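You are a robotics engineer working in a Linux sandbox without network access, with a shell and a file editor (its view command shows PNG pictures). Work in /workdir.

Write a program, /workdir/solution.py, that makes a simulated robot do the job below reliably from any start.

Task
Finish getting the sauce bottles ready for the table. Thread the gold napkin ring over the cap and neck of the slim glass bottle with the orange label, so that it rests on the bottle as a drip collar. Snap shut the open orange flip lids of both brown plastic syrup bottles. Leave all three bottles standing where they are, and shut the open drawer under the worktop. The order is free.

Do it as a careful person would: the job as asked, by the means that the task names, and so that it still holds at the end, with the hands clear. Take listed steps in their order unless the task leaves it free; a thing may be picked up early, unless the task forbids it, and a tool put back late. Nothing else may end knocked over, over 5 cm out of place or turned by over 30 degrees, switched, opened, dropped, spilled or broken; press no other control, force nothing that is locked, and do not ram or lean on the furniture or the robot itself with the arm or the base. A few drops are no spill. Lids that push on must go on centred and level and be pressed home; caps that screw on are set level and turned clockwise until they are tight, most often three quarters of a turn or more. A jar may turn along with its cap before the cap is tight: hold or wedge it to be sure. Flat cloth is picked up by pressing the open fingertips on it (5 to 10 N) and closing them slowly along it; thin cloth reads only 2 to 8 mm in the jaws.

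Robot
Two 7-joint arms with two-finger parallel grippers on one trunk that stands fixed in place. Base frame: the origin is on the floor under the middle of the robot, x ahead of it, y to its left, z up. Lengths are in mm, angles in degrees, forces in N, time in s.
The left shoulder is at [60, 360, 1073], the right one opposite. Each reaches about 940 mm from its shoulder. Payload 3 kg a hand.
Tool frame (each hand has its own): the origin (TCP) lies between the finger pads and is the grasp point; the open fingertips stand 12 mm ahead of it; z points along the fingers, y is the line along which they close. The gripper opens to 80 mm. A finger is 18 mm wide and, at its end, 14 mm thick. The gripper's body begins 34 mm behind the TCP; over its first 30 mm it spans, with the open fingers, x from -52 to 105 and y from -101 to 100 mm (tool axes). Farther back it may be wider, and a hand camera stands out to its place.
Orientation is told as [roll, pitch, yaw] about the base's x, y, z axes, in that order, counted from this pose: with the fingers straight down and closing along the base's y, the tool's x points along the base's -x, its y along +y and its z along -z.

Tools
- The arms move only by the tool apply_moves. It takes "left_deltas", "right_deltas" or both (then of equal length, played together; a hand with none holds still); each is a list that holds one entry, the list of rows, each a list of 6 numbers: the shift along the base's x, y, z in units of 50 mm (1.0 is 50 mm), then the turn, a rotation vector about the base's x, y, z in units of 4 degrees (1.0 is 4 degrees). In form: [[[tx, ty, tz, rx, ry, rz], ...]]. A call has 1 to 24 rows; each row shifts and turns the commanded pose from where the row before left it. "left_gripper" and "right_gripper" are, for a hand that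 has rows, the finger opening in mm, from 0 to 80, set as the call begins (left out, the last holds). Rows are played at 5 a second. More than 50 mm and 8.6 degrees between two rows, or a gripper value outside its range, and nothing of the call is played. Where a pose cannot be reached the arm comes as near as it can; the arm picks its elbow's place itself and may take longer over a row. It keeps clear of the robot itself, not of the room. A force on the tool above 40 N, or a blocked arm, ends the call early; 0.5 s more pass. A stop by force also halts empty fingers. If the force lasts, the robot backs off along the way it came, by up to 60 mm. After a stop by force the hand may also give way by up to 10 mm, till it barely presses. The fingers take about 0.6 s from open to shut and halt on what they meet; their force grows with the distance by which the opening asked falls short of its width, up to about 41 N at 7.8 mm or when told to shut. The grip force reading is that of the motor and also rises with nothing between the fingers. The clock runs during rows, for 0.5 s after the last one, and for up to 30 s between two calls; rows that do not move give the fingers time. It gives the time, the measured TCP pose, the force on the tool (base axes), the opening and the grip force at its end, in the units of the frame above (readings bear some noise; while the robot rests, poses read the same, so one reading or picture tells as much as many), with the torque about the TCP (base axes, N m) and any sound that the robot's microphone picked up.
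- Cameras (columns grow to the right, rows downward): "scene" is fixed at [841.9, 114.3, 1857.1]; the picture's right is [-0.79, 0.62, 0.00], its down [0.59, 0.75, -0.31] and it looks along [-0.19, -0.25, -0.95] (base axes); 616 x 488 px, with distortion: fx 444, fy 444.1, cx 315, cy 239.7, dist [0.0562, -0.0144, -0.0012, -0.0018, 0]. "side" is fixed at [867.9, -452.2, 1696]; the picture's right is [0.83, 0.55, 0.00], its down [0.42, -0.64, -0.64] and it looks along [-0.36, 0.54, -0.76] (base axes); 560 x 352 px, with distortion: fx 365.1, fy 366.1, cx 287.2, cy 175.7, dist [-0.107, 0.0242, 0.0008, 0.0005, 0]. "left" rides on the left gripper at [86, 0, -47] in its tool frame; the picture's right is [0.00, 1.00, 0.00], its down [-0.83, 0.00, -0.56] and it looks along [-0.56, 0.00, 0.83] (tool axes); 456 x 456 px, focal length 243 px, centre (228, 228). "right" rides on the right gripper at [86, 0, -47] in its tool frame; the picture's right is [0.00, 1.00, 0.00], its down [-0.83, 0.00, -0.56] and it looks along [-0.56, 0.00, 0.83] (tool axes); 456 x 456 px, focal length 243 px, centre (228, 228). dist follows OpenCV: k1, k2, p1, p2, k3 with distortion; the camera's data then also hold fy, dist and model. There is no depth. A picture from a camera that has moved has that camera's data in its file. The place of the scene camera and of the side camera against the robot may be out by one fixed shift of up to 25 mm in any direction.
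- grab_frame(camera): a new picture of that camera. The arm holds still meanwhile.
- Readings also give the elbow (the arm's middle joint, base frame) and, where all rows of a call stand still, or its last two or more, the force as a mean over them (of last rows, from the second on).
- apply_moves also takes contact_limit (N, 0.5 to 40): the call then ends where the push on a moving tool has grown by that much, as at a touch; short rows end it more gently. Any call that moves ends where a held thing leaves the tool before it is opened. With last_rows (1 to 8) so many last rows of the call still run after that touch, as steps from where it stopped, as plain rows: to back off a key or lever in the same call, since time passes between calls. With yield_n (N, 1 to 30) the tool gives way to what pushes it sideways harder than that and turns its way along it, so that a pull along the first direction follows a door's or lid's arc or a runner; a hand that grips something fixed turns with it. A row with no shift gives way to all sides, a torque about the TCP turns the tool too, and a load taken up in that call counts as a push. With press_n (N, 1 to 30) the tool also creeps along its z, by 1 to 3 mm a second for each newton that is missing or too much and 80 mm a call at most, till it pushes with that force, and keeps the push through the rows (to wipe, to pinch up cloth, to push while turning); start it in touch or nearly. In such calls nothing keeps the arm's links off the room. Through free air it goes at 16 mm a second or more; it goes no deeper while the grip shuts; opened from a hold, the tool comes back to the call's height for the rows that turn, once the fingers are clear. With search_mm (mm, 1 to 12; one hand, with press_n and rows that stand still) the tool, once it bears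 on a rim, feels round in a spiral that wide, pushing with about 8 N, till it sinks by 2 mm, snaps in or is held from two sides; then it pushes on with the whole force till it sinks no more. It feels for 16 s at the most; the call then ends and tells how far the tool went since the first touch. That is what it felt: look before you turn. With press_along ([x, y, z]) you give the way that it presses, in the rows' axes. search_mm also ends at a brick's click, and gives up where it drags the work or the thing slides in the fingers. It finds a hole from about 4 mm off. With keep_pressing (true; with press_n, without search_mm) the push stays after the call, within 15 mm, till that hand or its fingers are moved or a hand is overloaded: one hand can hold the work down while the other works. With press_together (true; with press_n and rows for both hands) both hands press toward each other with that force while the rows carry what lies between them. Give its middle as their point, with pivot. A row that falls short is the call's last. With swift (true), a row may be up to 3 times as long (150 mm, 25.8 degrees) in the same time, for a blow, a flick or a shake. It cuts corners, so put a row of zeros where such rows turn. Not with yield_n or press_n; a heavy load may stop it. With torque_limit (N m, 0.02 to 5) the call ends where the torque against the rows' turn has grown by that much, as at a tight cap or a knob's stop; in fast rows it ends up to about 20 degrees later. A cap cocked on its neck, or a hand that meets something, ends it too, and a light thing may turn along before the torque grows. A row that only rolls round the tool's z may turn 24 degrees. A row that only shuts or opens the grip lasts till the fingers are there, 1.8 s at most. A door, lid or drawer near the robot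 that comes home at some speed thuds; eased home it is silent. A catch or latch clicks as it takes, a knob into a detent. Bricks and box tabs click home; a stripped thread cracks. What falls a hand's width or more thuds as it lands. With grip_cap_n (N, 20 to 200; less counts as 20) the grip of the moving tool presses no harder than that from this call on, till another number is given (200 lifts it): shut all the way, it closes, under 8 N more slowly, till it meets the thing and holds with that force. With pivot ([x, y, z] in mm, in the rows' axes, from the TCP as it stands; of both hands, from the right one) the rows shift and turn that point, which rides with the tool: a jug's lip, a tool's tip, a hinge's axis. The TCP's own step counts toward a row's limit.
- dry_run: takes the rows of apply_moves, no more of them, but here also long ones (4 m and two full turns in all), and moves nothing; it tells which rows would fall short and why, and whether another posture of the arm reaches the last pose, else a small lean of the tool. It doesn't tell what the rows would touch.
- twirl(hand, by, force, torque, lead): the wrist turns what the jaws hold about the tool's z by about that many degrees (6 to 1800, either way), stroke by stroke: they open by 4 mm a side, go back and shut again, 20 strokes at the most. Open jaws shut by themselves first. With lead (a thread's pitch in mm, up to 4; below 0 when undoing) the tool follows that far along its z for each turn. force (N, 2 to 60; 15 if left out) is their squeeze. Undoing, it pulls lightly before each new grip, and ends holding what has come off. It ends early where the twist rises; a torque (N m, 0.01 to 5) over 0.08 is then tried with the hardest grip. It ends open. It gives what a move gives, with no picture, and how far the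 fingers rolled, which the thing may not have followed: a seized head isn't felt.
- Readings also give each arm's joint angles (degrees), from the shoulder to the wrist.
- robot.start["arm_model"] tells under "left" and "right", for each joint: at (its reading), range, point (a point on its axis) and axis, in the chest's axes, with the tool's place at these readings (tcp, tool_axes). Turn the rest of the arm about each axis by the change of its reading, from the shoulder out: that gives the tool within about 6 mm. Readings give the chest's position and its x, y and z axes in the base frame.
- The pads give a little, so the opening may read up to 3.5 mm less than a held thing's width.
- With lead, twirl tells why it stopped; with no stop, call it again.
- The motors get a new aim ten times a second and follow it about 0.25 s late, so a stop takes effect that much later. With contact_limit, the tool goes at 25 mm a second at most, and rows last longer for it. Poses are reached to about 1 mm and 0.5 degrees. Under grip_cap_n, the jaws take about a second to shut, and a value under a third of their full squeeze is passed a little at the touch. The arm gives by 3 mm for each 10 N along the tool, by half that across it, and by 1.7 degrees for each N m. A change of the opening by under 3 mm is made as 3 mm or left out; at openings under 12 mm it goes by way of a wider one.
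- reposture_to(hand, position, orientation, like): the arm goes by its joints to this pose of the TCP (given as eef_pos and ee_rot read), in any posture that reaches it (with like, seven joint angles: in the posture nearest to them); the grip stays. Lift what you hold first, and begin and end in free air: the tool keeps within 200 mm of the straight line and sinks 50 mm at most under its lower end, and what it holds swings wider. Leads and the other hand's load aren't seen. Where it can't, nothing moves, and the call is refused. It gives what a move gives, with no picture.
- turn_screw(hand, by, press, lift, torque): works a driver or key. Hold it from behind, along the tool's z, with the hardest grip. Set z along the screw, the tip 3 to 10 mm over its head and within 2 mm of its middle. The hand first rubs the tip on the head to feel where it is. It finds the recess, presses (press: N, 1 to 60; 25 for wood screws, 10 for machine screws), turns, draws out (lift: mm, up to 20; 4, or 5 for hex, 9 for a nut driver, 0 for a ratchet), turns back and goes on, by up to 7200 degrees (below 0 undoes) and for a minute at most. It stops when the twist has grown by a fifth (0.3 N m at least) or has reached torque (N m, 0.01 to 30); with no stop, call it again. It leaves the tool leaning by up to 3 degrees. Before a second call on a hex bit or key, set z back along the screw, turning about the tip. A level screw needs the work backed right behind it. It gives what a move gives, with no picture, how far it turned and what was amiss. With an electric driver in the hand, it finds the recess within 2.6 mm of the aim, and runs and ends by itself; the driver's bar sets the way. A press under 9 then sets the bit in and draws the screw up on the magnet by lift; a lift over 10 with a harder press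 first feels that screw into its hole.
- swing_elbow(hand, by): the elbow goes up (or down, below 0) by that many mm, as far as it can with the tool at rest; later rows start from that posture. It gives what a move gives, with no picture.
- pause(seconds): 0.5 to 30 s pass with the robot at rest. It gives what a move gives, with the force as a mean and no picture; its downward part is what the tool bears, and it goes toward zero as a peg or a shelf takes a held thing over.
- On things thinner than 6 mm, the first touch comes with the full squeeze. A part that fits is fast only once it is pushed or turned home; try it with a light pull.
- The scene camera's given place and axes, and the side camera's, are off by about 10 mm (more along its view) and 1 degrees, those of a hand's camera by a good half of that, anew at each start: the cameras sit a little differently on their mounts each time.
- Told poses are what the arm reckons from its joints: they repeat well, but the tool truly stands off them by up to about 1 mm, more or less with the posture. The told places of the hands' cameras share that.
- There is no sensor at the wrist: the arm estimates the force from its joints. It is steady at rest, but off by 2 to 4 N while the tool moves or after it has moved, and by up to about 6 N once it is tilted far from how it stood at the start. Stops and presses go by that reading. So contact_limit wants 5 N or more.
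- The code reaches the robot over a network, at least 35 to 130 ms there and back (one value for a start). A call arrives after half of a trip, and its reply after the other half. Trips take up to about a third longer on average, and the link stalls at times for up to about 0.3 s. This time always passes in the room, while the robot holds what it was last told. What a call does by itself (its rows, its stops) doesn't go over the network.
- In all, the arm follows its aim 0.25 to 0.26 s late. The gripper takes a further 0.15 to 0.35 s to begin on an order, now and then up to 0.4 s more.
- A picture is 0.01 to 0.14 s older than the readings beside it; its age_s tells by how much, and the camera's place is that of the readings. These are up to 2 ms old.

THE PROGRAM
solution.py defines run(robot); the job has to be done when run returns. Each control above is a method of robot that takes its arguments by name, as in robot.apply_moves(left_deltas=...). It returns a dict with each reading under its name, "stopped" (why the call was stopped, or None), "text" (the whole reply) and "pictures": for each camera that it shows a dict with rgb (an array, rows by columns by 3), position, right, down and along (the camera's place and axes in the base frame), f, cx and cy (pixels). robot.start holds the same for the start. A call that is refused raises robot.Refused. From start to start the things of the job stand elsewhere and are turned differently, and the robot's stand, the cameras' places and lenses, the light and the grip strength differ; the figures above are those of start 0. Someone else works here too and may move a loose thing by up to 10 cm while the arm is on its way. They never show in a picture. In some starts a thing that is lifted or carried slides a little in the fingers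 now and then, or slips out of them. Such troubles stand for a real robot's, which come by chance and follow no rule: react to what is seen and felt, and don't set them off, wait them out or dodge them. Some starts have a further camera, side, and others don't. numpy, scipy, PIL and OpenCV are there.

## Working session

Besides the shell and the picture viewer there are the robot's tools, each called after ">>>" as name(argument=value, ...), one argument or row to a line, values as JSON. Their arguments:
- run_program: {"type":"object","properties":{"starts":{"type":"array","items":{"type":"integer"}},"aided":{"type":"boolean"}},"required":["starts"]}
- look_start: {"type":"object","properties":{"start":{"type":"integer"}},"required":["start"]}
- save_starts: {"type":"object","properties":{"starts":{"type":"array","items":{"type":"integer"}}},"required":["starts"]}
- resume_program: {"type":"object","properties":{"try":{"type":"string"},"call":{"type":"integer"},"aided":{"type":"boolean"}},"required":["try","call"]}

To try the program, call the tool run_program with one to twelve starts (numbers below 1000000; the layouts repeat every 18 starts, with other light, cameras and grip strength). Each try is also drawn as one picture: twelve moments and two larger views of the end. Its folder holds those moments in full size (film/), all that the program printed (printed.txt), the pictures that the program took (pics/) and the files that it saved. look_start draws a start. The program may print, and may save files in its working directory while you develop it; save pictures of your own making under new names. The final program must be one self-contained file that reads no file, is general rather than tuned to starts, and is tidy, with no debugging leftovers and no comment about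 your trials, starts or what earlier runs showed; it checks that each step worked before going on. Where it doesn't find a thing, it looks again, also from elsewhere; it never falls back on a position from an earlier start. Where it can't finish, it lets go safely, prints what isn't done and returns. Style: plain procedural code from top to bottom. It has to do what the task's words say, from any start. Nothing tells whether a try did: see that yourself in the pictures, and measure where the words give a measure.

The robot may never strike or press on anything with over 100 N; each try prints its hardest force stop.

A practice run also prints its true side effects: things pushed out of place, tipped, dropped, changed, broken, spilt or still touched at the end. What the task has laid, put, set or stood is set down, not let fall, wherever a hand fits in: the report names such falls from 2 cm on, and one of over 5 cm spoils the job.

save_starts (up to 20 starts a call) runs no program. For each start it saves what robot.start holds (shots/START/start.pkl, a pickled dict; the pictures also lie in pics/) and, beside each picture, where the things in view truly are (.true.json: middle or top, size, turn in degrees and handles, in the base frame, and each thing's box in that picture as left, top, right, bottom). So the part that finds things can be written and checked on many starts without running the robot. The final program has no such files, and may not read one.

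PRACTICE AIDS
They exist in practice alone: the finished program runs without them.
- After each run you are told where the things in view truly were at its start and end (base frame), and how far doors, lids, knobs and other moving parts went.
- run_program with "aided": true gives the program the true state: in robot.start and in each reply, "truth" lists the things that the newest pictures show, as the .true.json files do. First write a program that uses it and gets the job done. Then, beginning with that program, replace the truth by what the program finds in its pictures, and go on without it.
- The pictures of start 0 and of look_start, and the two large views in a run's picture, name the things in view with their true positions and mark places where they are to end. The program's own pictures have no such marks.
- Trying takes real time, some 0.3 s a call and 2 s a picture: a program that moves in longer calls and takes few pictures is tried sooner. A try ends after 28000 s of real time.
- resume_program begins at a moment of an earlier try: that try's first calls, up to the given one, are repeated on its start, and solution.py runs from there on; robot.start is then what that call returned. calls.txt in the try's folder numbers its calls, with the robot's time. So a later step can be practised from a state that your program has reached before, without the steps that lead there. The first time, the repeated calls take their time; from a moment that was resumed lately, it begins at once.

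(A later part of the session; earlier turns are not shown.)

>>> run_program(
  starts=[22,24,25,27,28,29,30,32,33,35],
)

```text
start 22: the program ran to its end; ended at 239 s after 127 calls; force stops 0; side effects: none; picture: runs/020_start22/film.png
truly, at the start (base frame, mm): napkin ring middle [693.0, -118.0, 924.0], turned 82.0 degrees; tangy sauce bottle middle [774.0, 218.0, 1001.0], turned -102.0 degrees; top end drawer middle [703.0, -308.0, 796.0], slid to 140.0 (shut 0.0, open 420.0); maple flavour bottle flip lid middle [820.0, 106.0, 1094.0], turned to 110.0 degrees (shut 0.0, open 150.0); second maple flavour bottle flip lid middle [830.0, -274.0, 1094.0], turned to 110.0 degrees (shut 0.0, open 150.0); lid middle [774.0, 218.0, 1087.0], turned -102.0 degrees
truly, at the end (base frame, mm): napkin ring middle [774.0, 217.0, 1032.0], turned 108.0 degrees; tangy sauce bottle middle [774.0, 218.0, 1001.0], turned -102.0 degrees; top end drawer middle [843.0, -308.0, 796.0], slid to -0.0 (shut 0.0, open 420.0); maple flavour bottle flip lid middle [820.0, 135.0, 1081.0], turned to 0.0 degrees (shut 0.0, open 150.0); second maple flavour bottle flip lid middle [830.0, -245.0, 1081.0], turned to -0.0 degrees (shut 0.0, open 150.0)
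truly, parts that move: top end drawer slides from 0 (shut) to 420 (open) mm: 140 at the start, -0 to 140 on the way, -0 at the end; maple flavour bottle flip lid turns from 0 (shut) to 150 (open) degrees: 110 at the start, 0 to 110 on the way, 0 at the end; second maple flavour bottle flip lid turns from 0 (shut) to 150 (open) degrees: 110 at the start, -0 to 110 on the way, -0 at the end; hob plus key slides from 0 (shut) to 2 (open) mm: -0 at the start, -0 to -0 on the way, -0 at the end; hob minus key slides from 0 (shut) to 2 (open) mm: -0 at the start, -0 to -0 on the way, -0 at the end; blender speed dial turns from 0 (shut) to 120 (open) degrees: 0 at the start, 0 to 0 on the way, 0 at the end; third end drawer slides from 0 (shut) to 420 (open) mm: 0 at the start, 0 to 0 on the way, 0 at the end; second end drawer slides from 0 (shut) to 420 (open) mm: 0 at the start, 0 to 0 on the way, 0 at the end

start 24: the program ran to its end; ended at 224 s after 127 calls; force stops 0; side effects: none; picture: runs/020_start24/film.png
truly, at the start (base frame, mm): napkin ring middle [822.0, 236.0, 924.0], turned 29.0 degrees; tangy sauce bottle middle [686.0, 30.0, 1001.0], turned -96.0 degrees; top end drawer middle [703.0, -307.0, 796.0], slid to 140.0 (shut 0.0, open 420.0); maple flavour bottle flip lid middle [820.0, 106.0, 1094.0], turned to 110.0 degrees (shut 0.0, open 150.0); second maple flavour bottle flip lid middle [830.0, -274.0, 1094.0], turned to 110.0 degrees (shut 0.0, open 150.0); lid middle [686.0, 30.0, 1087.0], turned -96.0 degrees; maple flavour bottle middle [820.0, 135.0, 993.0], turned -180.0 degrees; maple flavour bottle middle [830.0, -245.0, 993.0], turned -180.0 degrees
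truly, at the end (base frame, mm): napkin ring middle [686.0, 30.0, 1032.0], turned 27.0 degrees; tangy sauce bottle middle [686.0, 30.0, 1001.0], turned -96.0 degrees; top end drawer middle [843.0, -307.0, 796.0], slid to 0.0 (shut 0.0, open 420.0); maple flavour bottle flip lid middle [820.0, 135.0, 1081.0], turned to 0.0 degrees (shut 0.0, open 150.0); second maple flavour bottle flip lid middle [830.0, -245.0, 1081.0], turned to -0.0 degrees (shut 0.0, open 150.0)
truly, parts that move: top end drawer slides from 0 (shut) to 420 (open) mm: 140 at the start, -0 to 140 on the way, 0 at the end; maple flavour bottle flip lid turns from 0 (shut) to 150 (open) degrees: 110 at the start, 0 to 110 on the way, 0 at the end; second maple flavour bottle flip lid turns from 0 (shut) to 150 (open) degrees: 110 at the start, -0 to 110 on the way, -0 at the end; hob plus key slides from 0 (shut) to 2 (open) mm: -0 at the start, -0 to -0 on the way, -0 at the end; hob minus key slides from 0 (shut) to 2 (open) mm: -0 at the start, -0 to -0 on the way, -0 at the end; blender speed dial turns from 0 (shut) to 120 (open) degrees: 0 at the start, 0 to 0 on the way, 0 at the end; third end drawer slides from 0 (shut) to 420 (open) mm: 0 at the start, 0 to 0 on the way, 0 at the end; far back ring key slides from 0 (shut) to 2 (open) mm: -0 at the start, -0 to -0 on the way, -0 at the end

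start 25: the program ran to its end; ended at 256 s after 126 calls; force stops 0; side effects: none; picture: runs/020_start25/film.png
truly, at the start (base frame, mm): napkin ring middle [713.0, -76.0, 924.0], turned -156.0 degrees; tangy sauce bottle middle [912.0, 97.0, 1001.0], turned 82.0 degrees; top end drawer middle [703.0, -258.0, 796.0], slid to 140.0 (shut 0.0, open 420.0); maple flavour bottle flip lid middle [820.0, 156.0, 1094.0], turned to 110.0 degrees (shut 0.0, open 150.0); second maple flavour bottle flip lid middle [830.0, -224.0, 1094.0], turned to 110.0 degrees (shut 0.0, open 150.0)
truly, at the end (base frame, mm): napkin ring middle [912.0, 97.0, 1032.0], turned -134.0 degrees; tangy sauce bottle middle [912.0, 97.0, 1001.0], turned 82.0 degrees; top end drawer middle [843.0, -258.0, 796.0], slid to 0.0 (shut 0.0, open 420.0); maple flavour bottle flip lid middle [820.0, 185.0, 1081.0], turned to -0.0 degrees (shut 0.0, open 150.0); second maple flavour bottle flip lid middle [830.0, -195.0, 1081.0], turned to -0.0 degrees (shut 0.0, open 150.0)
truly, parts that move: top end drawer slides from 0 (shut) to 420 (open) mm: 140 at the start, -0 to 140 on the way, 0 at the end; maple flavour bottle flip lid turns from 0 (shut) to 150 (open) degrees: 110 at the start, -0 to 110 on the way, -0 at the end; second maple flavour bottle flip lid turns from 0 (shut) to 150 (open) degrees: 110 at the start, -0 to 110 on the way, -0 at the end; hob plus key slides from 0 (shut) to 2 (open) mm: -0 at the start, -0 to -0 on the way, -0 at the end; hob minus key slides from 0 (shut) to 2 (open) mm: -0 at the start, -0 to -0 on the way, -0 at the end; blender speed dial turns from 0 (shut) to 120 (open) degrees: 0 at the start, 0 to 0 on the way, 0 at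 the end; third end drawer slides from 0 (shut) to 420 (open) mm: 0 at the start, 0 to 0 on the way, 0 at the end

start 27: the program ran to its end; ended at 242 s after 151 calls; force stops 0; side effects: none; picture: runs/020_start27/film.png
truly, at the start (base frame, mm): napkin ring middle [750.0, -30.0, 924.0], turned 170.0 degrees; tangy sauce bottle middle [874.0, -80.0, 1001.0], turned -122.0 degrees; top end drawer middle [753.0, -307.0, 796.0], slid to 140.0 (shut 0.0, open 420.0); maple flavour bottle flip lid middle [870.0, 106.0, 1094.0], turned to 110.0 degrees (shut 0.0, open 150.0); second maple flavour bottle flip lid middle [880.0, -274.0, 1094.0], turned to 110.0 degrees (shut 0.0, open 150.0); lid middle [874.0, -80.0, 1087.0], turned -122.0 degrees; maple flavour bottle middle [880.0, -245.0, 993.0], turned -180.0 degrees
truly, at the end (base frame, mm): napkin ring middle [874.0, -80.0, 1032.0], turned 163.0 degrees; tangy sauce bottle middle [874.0, -80.0, 1001.0], turned -122.0 degrees; top end drawer middle [893.0, -307.0, 796.0], slid to 0.0 (shut 0.0, open 420.0); maple flavour bottle flip lid middle [870.0, 135.0, 1081.0], turned to -0.0 degrees (shut 0.0, open 150.0); second maple flavour bottle flip lid middle [880.0, -245.0, 1081.0], turned to -0.0 degrees (shut 0.0, open 150.0)
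truly, parts that move: top end drawer slides from 0 (shut) to 420 (open) mm: 140 at the start, -0 to 140 on the way, 0 at the end; maple flavour bottle flip lid turns from 0 (shut) to 150 (open) degrees: 110 at the start, -0 to 110 on the way, -0 at the end; second maple flavour bottle flip lid turns from 0 (shut) to 150 (open) degrees: 110 at the start, -0 to 110 on the way, -0 at the end; hob plus key slides from 0 (shut) to 2 (open) mm: -0 at the start, -0 to -0 on the way, -0 at the end; hob minus key slides from 0 (shut) to 2 (open) mm: -0 at the start, -0 to -0 on the way, -0 at the end; blender speed dial turns from 0 (shut) to 120 (open) degrees: 0 at the start, 0 to 0 on the way, 0 at the end; third end drawer slides from 0 (shut) to 420 (open) mm: 0 at the start, 0 to 0 on the way, 0 at the end; second end drawer slides from 0 (shut) to 420 (open) mm: 0 at the start, 0 to 0 on the way, 0 at the end

start 28: the program ran to its end; ended at 260 s after 135 calls; force stops 0; side effects: none; picture: runs/020_start28/film.png
truly, at the start (base frame, mm): napkin ring middle [710.0, 261.0, 924.0], turned -47.0 degrees; tangy sauce bottle middle [860.0, 50.0, 1001.0], turned 174.0 degrees; top end drawer middle [703.0, -257.0, 796.0], slid to 140.0 (shut 0.0, open 420.0); maple flavour bottle flip lid middle [820.0, 156.0, 1094.0], turned to 110.0 degrees (shut 0.0, open 150.0); second maple flavour bottle flip lid middle [830.0, -224.0, 1094.0], turned to 110.0 degrees (shut 0.0, open 150.0); maple flavour bottle middle [830.0, -195.0, 993.0], turned -180.0 degrees
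truly, at the end (base frame, mm): napkin ring middle [860.0, 50.0, 1032.0], turned -66.0 degrees; tangy sauce bottle middle [860.0, 50.0, 1001.0], turned 174.0 degrees; top end drawer middle [843.0, -257.0, 796.0], slid to -0.0 (shut 0.0, open 420.0); maple flavour bottle flip lid middle [820.0, 185.0, 1081.0], turned to 0.0 degrees (shut 0.0, open 150.0); second maple flavour bottle flip lid middle [830.0, -195.0, 1081.0], turned to -0.0 degrees (shut 0.0, open 150.0)
truly, parts that move: top end drawer slides from 0 (shut) to 420 (open) mm: 140 at the start, -0 to 140 on the way, -0 at the end; maple flavour bottle flip lid turns from 0 (shut) to 150 (open) degrees: 110 at the start, 0 to 110 on the way, 0 at the end; second maple flavour bottle flip lid turns from 0 (shut) to 150 (open) degrees: 110 at the start, -0 to 110 on the way, -0 at the end; hob plus key slides from 0 (shut) to 2 (open) mm: -0 at the start, -0 to -0 on the way, -0 at the end; hob minus key slides from 0 (shut) to 2 (open) mm: -0 at the start, -0 to -0 on the way, -0 at the end; blender speed dial turns from 0 (shut) to 120 (open) degrees: 0 at the start, 0 to 0 on the way, 0 at the end; third end drawer slides from 0 (shut) to 420 (open) mm: 0 at the start, 0 to 0 on the way, 0 at the end; second end drawer slides from 0 (shut) to 420 (open) mm: 0 at the start, 0 to 0 on the way, 0 at the end

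start 29: the program ran to its end; ended at 199 s after 115 calls; force stops 0; side effects: none; picture: runs/020_start29/film.png
truly, at the start (base frame, mm): napkin ring middle [384.0, 670.0, 924.0], turned -134.0 degrees; tangy sauce bottle middle [511.0, 639.0, 1001.0], turned 31.0 degrees; top end drawer middle [679.0, 315.0, 796.0], slid to 140.0 (shut 0.0, open 420.0); maple flavour bottle flip lid middle [469.0, 690.0, 1094.0], turned to 110.0 degrees (shut 0.0, open 150.0); second maple flavour bottle flip lid middle [745.0, 429.0, 1094.0], turned to 110.0 degrees (shut 0.0, open 150.0); lid middle [511.0, 639.0, 1087.0], turned 31.0 degrees; maple flavour bottle middle [449.0, 711.0, 993.0], turned -135.0 degrees
truly, at the end (base frame, mm): napkin ring middle [511.0, 639.0, 1032.0], turned -142.0 degrees; tangy sauce bottle middle [511.0, 639.0, 1001.0], turned 31.0 degrees; top end drawer middle [778.0, 415.0, 796.0], slid to -0.0 (shut 0.0, open 420.0); maple flavour bottle flip lid middle [449.0, 711.0, 1081.0], turned to -0.0 degrees (shut 0.0, open 150.0); second maple flavour bottle flip lid middle [724.0, 449.0, 1081.0], turned to -0.0 degrees (shut 0.0, open 150.0); lid middle [511.0, 639.0, 1087.0], turned 31.0 degrees
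truly, parts that move: top end drawer slides from 0 (shut) to 420 (open) mm: 140 at the start, -0 to 140 on the way, -0 at the end; maple flavour bottle flip lid turns from 0 (shut) to 150 (open) degrees: 110 at the start, -0 to 110 on the way, -0 at the end; second maple flavour bottle flip lid turns from 0 (shut) to 150 (open) degrees: 110 at the start, -0 to 110 on the way, -0 at the end; blender speed dial turns from 0 (shut) to 120 (open) degrees: 0 at the start, 0 to 0 on the way, 0 at the end; hob plus key slides from 0 (shut) to 2 (open) mm: -0 at the start, -0 to -0 on the way, -0 at the end; hob minus key slides from 0 (shut) to 2 (open) mm: -0 at the start, -0 to -0 on the way, -0 at the end; second end drawer slides from 0 (shut) to 420 (open) mm: 0 at the start, 0 to 0 on the way, 0 at the end; third end drawer slides from 0 (shut) to 420 (open) mm: 0 at the start, 0 to 0 on the way, 0 at the end

start 30: the program ran to its end; ended at 226 s after 121 calls; force stops 0; side effects: none; picture: runs/020_start30/film.png
truly, at the start (base frame, mm): napkin ring middle [753.0, 132.0, 924.0], turned -66.0 degrees; tangy sauce bottle middle [816.0, -3.0, 1001.0], turned -60.0 degrees; top end drawer middle [753.0, -208.0, 796.0], slid to 140.0 (shut 0.0, open 420.0); maple flavour bottle flip lid middle [870.0, 206.0, 1094.0], turned to 110.0 degrees (shut 0.0, open 150.0); second maple flavour bottle flip lid middle [880.0, -174.0, 1094.0], turned to 110.0 degrees (shut 0.0, open 150.0); lid middle [816.0, -3.0, 1087.0], turned -60.0 degrees
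truly, at the end (base frame, mm): napkin ring middle [816.0, -2.0, 1032.0], turned -75.0 degrees; tangy sauce bottle middle [816.0, -3.0, 1001.0], turned -60.0 degrees; top end drawer middle [893.0, -208.0, 796.0], slid to 0.0 (shut 0.0, open 420.0); maple flavour bottle flip lid middle [870.0, 235.0, 1081.0], turned to 0.0 degrees (shut 0.0, open 150.0); second maple flavour bottle flip lid middle [880.0, -145.0, 1081.0], turned to -0.0 degrees (shut 0.0, open 150.0)
truly, parts that move: top end drawer slides from 0 (shut) to 420 (open) mm: 140 at the start, -0 to 140 on the way, 0 at the end; maple flavour bottle flip lid turns from 0 (shut) to 150 (open) degrees: 110 at the start, 0 to 110 on the way, 0 at the end; second maple flavour bottle flip lid turns from 0 (shut) to 150 (open) degrees: 110 at the start, -0 to 110 on the way, -0 at the end; blender speed dial turns from 0 (shut) to 120 (open) degrees: 0 at the start, 0 to 0 on the way, 0 at the end; second end drawer slides from 0 (shut) to 420 (open) mm: 0 at the start, 0 to 0 on the way, 0 at the end; third end drawer slides from 0 (shut) to 420 (open) mm: 0 at the start, 0 to 0 on the way, 0 at the end; hob plus key slides from 0 (shut) to 2 (open) mm: -0 at the start, -0 to -0 on the way, -0 at the end; right pan cupboard door turns from 0 (shut) to 100 (open) degrees: 0 at the start, 0 to 0 on the way, 0 at the end

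start 32: the program ran to its end; ended at 226 s after 122 calls; force stops 0; side effects: none; picture: runs/020_start32/film.png
truly, at the start (base frame, mm): napkin ring middle [666.0, -225.0, 924.0], turned -174.0 degrees; tangy sauce bottle middle [700.0, 65.0, 1001.0], turned -157.0 degrees; top end drawer middle [703.0, -257.0, 796.0], slid to 140.0 (shut 0.0, open 420.0); maple flavour bottle flip lid middle [820.0, 156.0, 1094.0], turned to 110.0 degrees (shut 0.0, open 150.0); second maple flavour bottle flip lid middle [830.0, -224.0, 1094.0], turned to 110.0 degrees (shut 0.0, open 150.0); lid middle [700.0, 65.0, 1087.0], turned -157.0 degrees; maple flavour bottle middle [820.0, 185.0, 993.0], turned -180.0 degrees; maple flavour bottle middle [830.0, -195.0, 993.0], turned -180.0 degrees
truly, at the end (base frame, mm): napkin ring middle [700.0, 65.0, 1032.0], turned -153.0 degrees; tangy sauce bottle middle [700.0, 65.0, 1001.0], turned -157.0 degrees; top end drawer middle [843.0, -257.0, 796.0], slid to 0.0 (shut 0.0, open 420.0); maple flavour bottle flip lid middle [820.0, 185.0, 1081.0], turned to 0.0 degrees (shut 0.0, open 150.0); second maple flavour bottle flip lid middle [830.0, -195.0, 1081.0], turned to -0.0 degrees (shut 0.0, open 150.0)
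truly, parts that move: top end drawer slides from 0 (shut) to 420 (open) mm: 140 at the start, -0 to 140 on the way, 0 at the end; maple flavour bottle flip lid turns from 0 (shut) to 150 (open) degrees: 110 at the start, 0 to 110 on the way, 0 at the end; second maple flavour bottle flip lid turns from 0 (shut) to 150 (open) degrees: 110 at the start, 0 to 110 on the way, -0 at the end; hob plus key slides from 0 (shut) to 2 (open) mm: -0 at the start, -0 to -0 on the way, -0 at the end; blender speed dial turns from 0 (shut) to 120 (open) degrees: 0 at the start, 0 to 0 on the way, 0 at the end; third end drawer slides from 0 (shut) to 420 (open) mm: 0 at the start, 0 to 0 on the way, 0 at the end; second end drawer slides from 0 (shut) to 420 (open) mm: 0 at the start, 0 to 0 on the way, 0 at the end

start 33: the program ran to its end; ended at 257 s after 130 calls; force stops 0; side effects: none; picture: runs/020_start33/film.png
truly, at the start (base frame, mm): napkin ring middle [682.0, 292.0, 924.0], turned 79.0 degrees; tangy sauce bottle middle [747.0, 119.0, 1001.0], turned 75.0 degrees; top end drawer middle [703.0, -157.0, 796.0], slid to 140.0 (shut 0.0, open 420.0); maple flavour bottle flip lid middle [820.0, 256.0, 1094.0], turned to 110.0 degrees (shut 0.0, open 150.0); second maple flavour bottle flip lid middle [830.0, -124.0, 1094.0], turned to 110.0 degrees (shut 0.0, open 150.0); lid middle [747.0, 119.0, 1087.0], turned 75.0 degrees; maple flavour bottle middle [820.0, 285.0, 993.0], turned -180.0 degrees; maple flavour bottle middle [830.0, -95.0, 993.0], turned -180.0 degrees
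truly, at the end (base frame, mm): napkin ring middle [747.0, 119.0, 1032.0], turned 62.0 degrees; tangy sauce bottle middle [747.0, 119.0, 1001.0], turned 75.0 degrees; top end drawer middle [843.0, -157.0, 796.0], slid to 0.0 (shut 0.0, open 420.0); maple flavour bottle flip lid middle [820.0, 285.0, 1081.0], turned to -0.0 degrees (shut 0.0, open 150.0); second maple flavour bottle flip lid middle [830.0, -95.0, 1081.0], turned to -0.0 degrees (shut 0.0, open 150.0)
truly, parts that move: top end drawer slides from 0 (shut) to 420 (open) mm: 140 at the start, -0 to 140 on the way, 0 at the end; maple flavour bottle flip lid turns from 0 (shut) to 150 (open) degrees: 110 at the start, -0 to 110 on the way, -0 at the end; second maple flavour bottle flip lid turns from 0 (shut) to 150 (open) degrees: 110 at the start, -0 to 110 on the way, -0 at the end; hob plus key slides from 0 (shut) to 2 (open) mm: -0 at the start, -0 to -0 on the way, -0 at the end; hob minus key slides from 0 (shut) to 2 (open) mm: -0 at the start, -0 to -0 on the way, -0 at the end; blender speed dial turns from 0 (shut) to 120 (open) degrees: 0 at the start, 0 to 0 on the way, 0 at the end; second end drawer slides from 0 (shut) to 420 (open) mm: 0 at the start, 0 to 0 on the way, 0 at the end; third end drawer slides from 0 (shut) to 420 (open) mm: 0 at the start, 0 to 0 on the way, 0 at the end

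start 35: the program ran to its end; ended at 243 s after 135 calls; force stops 0; side effects: none; picture: runs/020_start35/film.png
truly, at the start (base frame, mm): napkin ring middle [684.0, 13.0, 924.0], turned -10.0 degrees; tangy sauce bottle middle [686.0, -83.0, 1001.0], turned 70.0 degrees; top end drawer middle [703.0, -257.0, 796.0], slid to 140.0 (shut 0.0, open 420.0); maple flavour bottle flip lid middle [820.0, 156.0, 1094.0], turned to 110.0 degrees (shut 0.0, open 150.0); second maple flavour bottle flip lid middle [830.0, -224.0, 1094.0], turned to 110.0 degrees (shut 0.0, open 150.0); lid middle [686.0, -83.0, 1087.0], turned 70.0 degrees
truly, at the end (base frame, mm): napkin ring middle [686.0, -83.0, 1032.0], turned -14.0 degrees; tangy sauce bottle middle [686.0, -83.0, 1002.0], turned 70.0 degrees; top end drawer middle [843.0, -257.0, 796.0], slid to -0.0 (shut 0.0, open 420.0); maple flavour bottle flip lid middle [820.0, 185.0, 1081.0], turned to 0.0 degrees (shut 0.0, open 150.0); second maple flavour bottle flip lid middle [830.0, -195.0, 1081.0], turned to -0.0 degrees (shut 0.0, open 150.0)
truly, parts that move: top end drawer slides from 0 (shut) to 420 (open) mm: 140 at the start, -0 to 140 on the way, -0 at the end; maple flavour bottle flip lid turns from 0 (shut) to 150 (open) degrees: 110 at the start, 0 to 110 on the way, 0 at the end; second maple flavour bottle flip lid turns from 0 (shut) to 150 (open) degrees: 110 at the start, -0 to 110 on the way, -0 at the end; hob plus key slides from 0 (shut) to 2 (open) mm: -0 at the start, -0 to -0 on the way, -0 at the end; hob minus key slides from 0 (shut) to 2 (open) mm: -0 at the start, -0 to -0 on the way, -0 at the end; blender speed dial turns from 0 (shut) to 120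 (open) degrees: 0 at the start, 0 to 0 on the way, 0 at the end; second end drawer slides from 0 (shut) to 420 (open) mm: 0 at the start, 0 to 0 on the way, 0 at the end; third end drawer slides from 0 (shut) to 420 (open) mm: 0 at the start, 0 to 0 on the way, 0 at the end
```

```bash
cd /workdir/runs; wc -c 020_*/printed.txt | head -12; cat 020_*/printed.txt | head; ls 020_start27 020_start27/pics | head -30; for d in 020_*; do echo $d $(grep -c grab_frame $d/calls.txt) $(grep -c reposture $d/calls.txt); done
```

```text
0 020_start22/printed.txt
0 020_start24/printed.txt
0 020_start25/printed.txt
0 020_start27/printed.txt
0 020_start28/printed.txt
0 020_start29/printed.txt
0 020_start30/printed.txt
0 020_start32/printed.txt
0 020_start33/printed.txt
0 020_start35/printed.txt
0 total
020_start27:
calls.txt
film
film.png
pics
printed.txt
solution.py

020_start27/pics:
000_left.json
000_left.png
000_right.json
000_right.png
000_scene.json
000_scene.png
000_side.json
000_side.png
004_left.json
004_left.png
007_left.json
007_left.png
009_left.json
009_left.png
014_right.json
014_right.png
016_right.json
016_right.png
018_right.json
018_right.png
019_scene.json
020_start22 32 15
020_start24 32 13
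020_start25 32 14
020_start27 44 11
020_start28 36 14
020_start29 32 7
020_start30 32 12
020_start32 32 12
020_start33 32 16
020_start35 36 12
```

View /workdir/runs/020_start27/film.png

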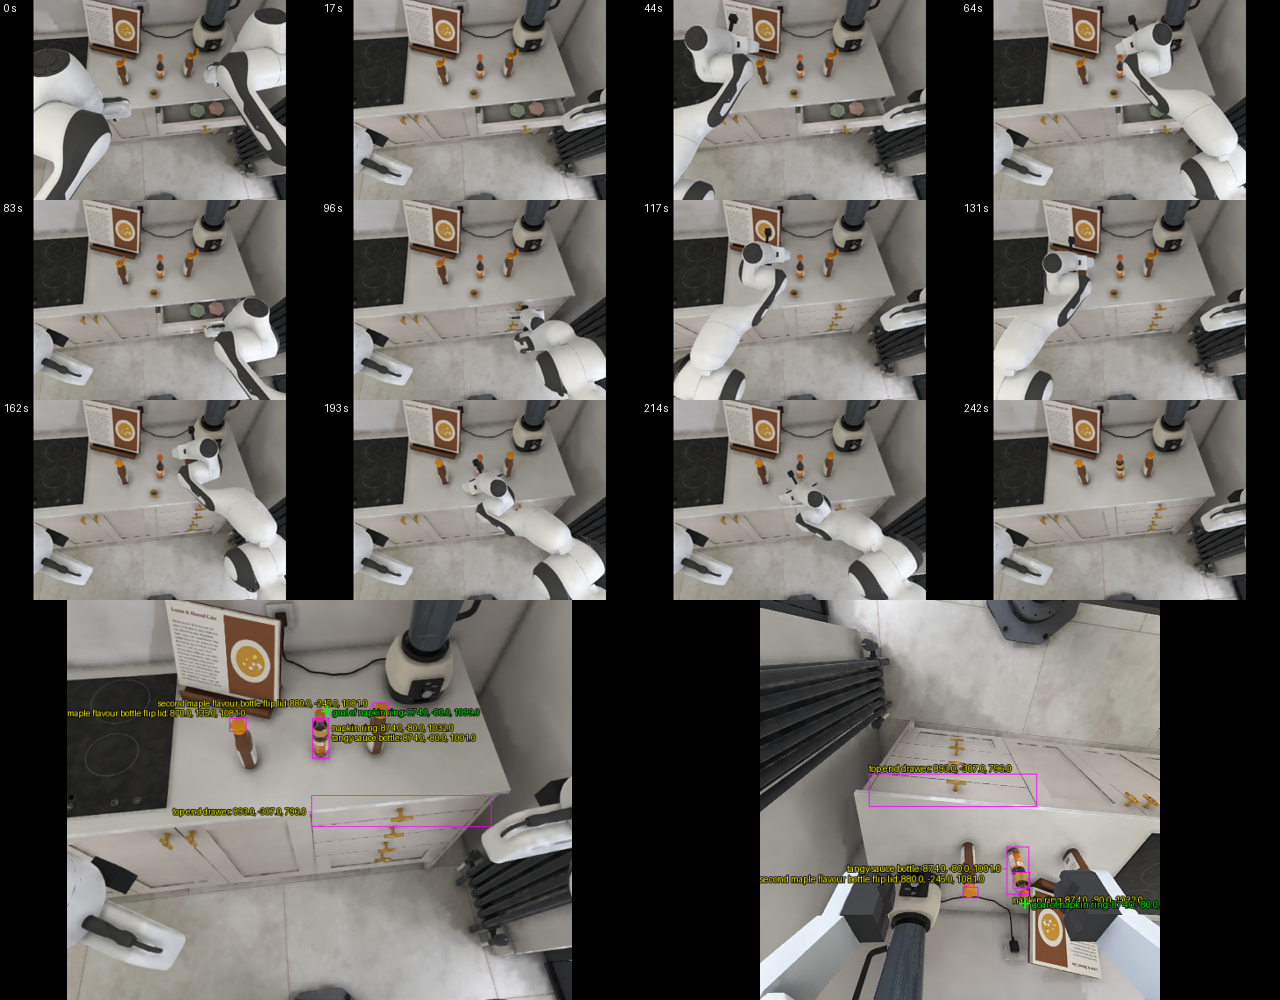

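```bash
cd /workdir/runs; cat > ../dev/pv.py <<'E'
import sys,glob,cv2,numpy as np
ims=[]
for a in sys.argv[3:]:
    d,r=a.split(':');lo,hi=map(int,r.split('-'))
    for f in sorted(glob.glob(f'/workdir/runs/{d}/pics/*.png'))[lo:hi]:
        s=int(sys.argv[2]);im=cv2.resize(cv2.imread(f),(s,s),interpolation=cv2.INTER_AREA)
        cv2.putText(im,d.split('start')[1]+' '+f.split('/')[-1][:-4],(3,12),0,.42,(0,0,255),1);ims.append(im)
n=int(sys.argv[1])
while len(ims)%n: ims.append(np.zeros_like(ims[0]))
cv2.imwrite('/tmp/v.png',np.vstack([np.hstack(ims[i:i+n]) for i in range(0,len(ims),n)]))
E
python3 ../dev/pv.py 8 200 020_start27:24-48 020_start28:24-40 020_start35:24-40
```

```text
(no output)
```

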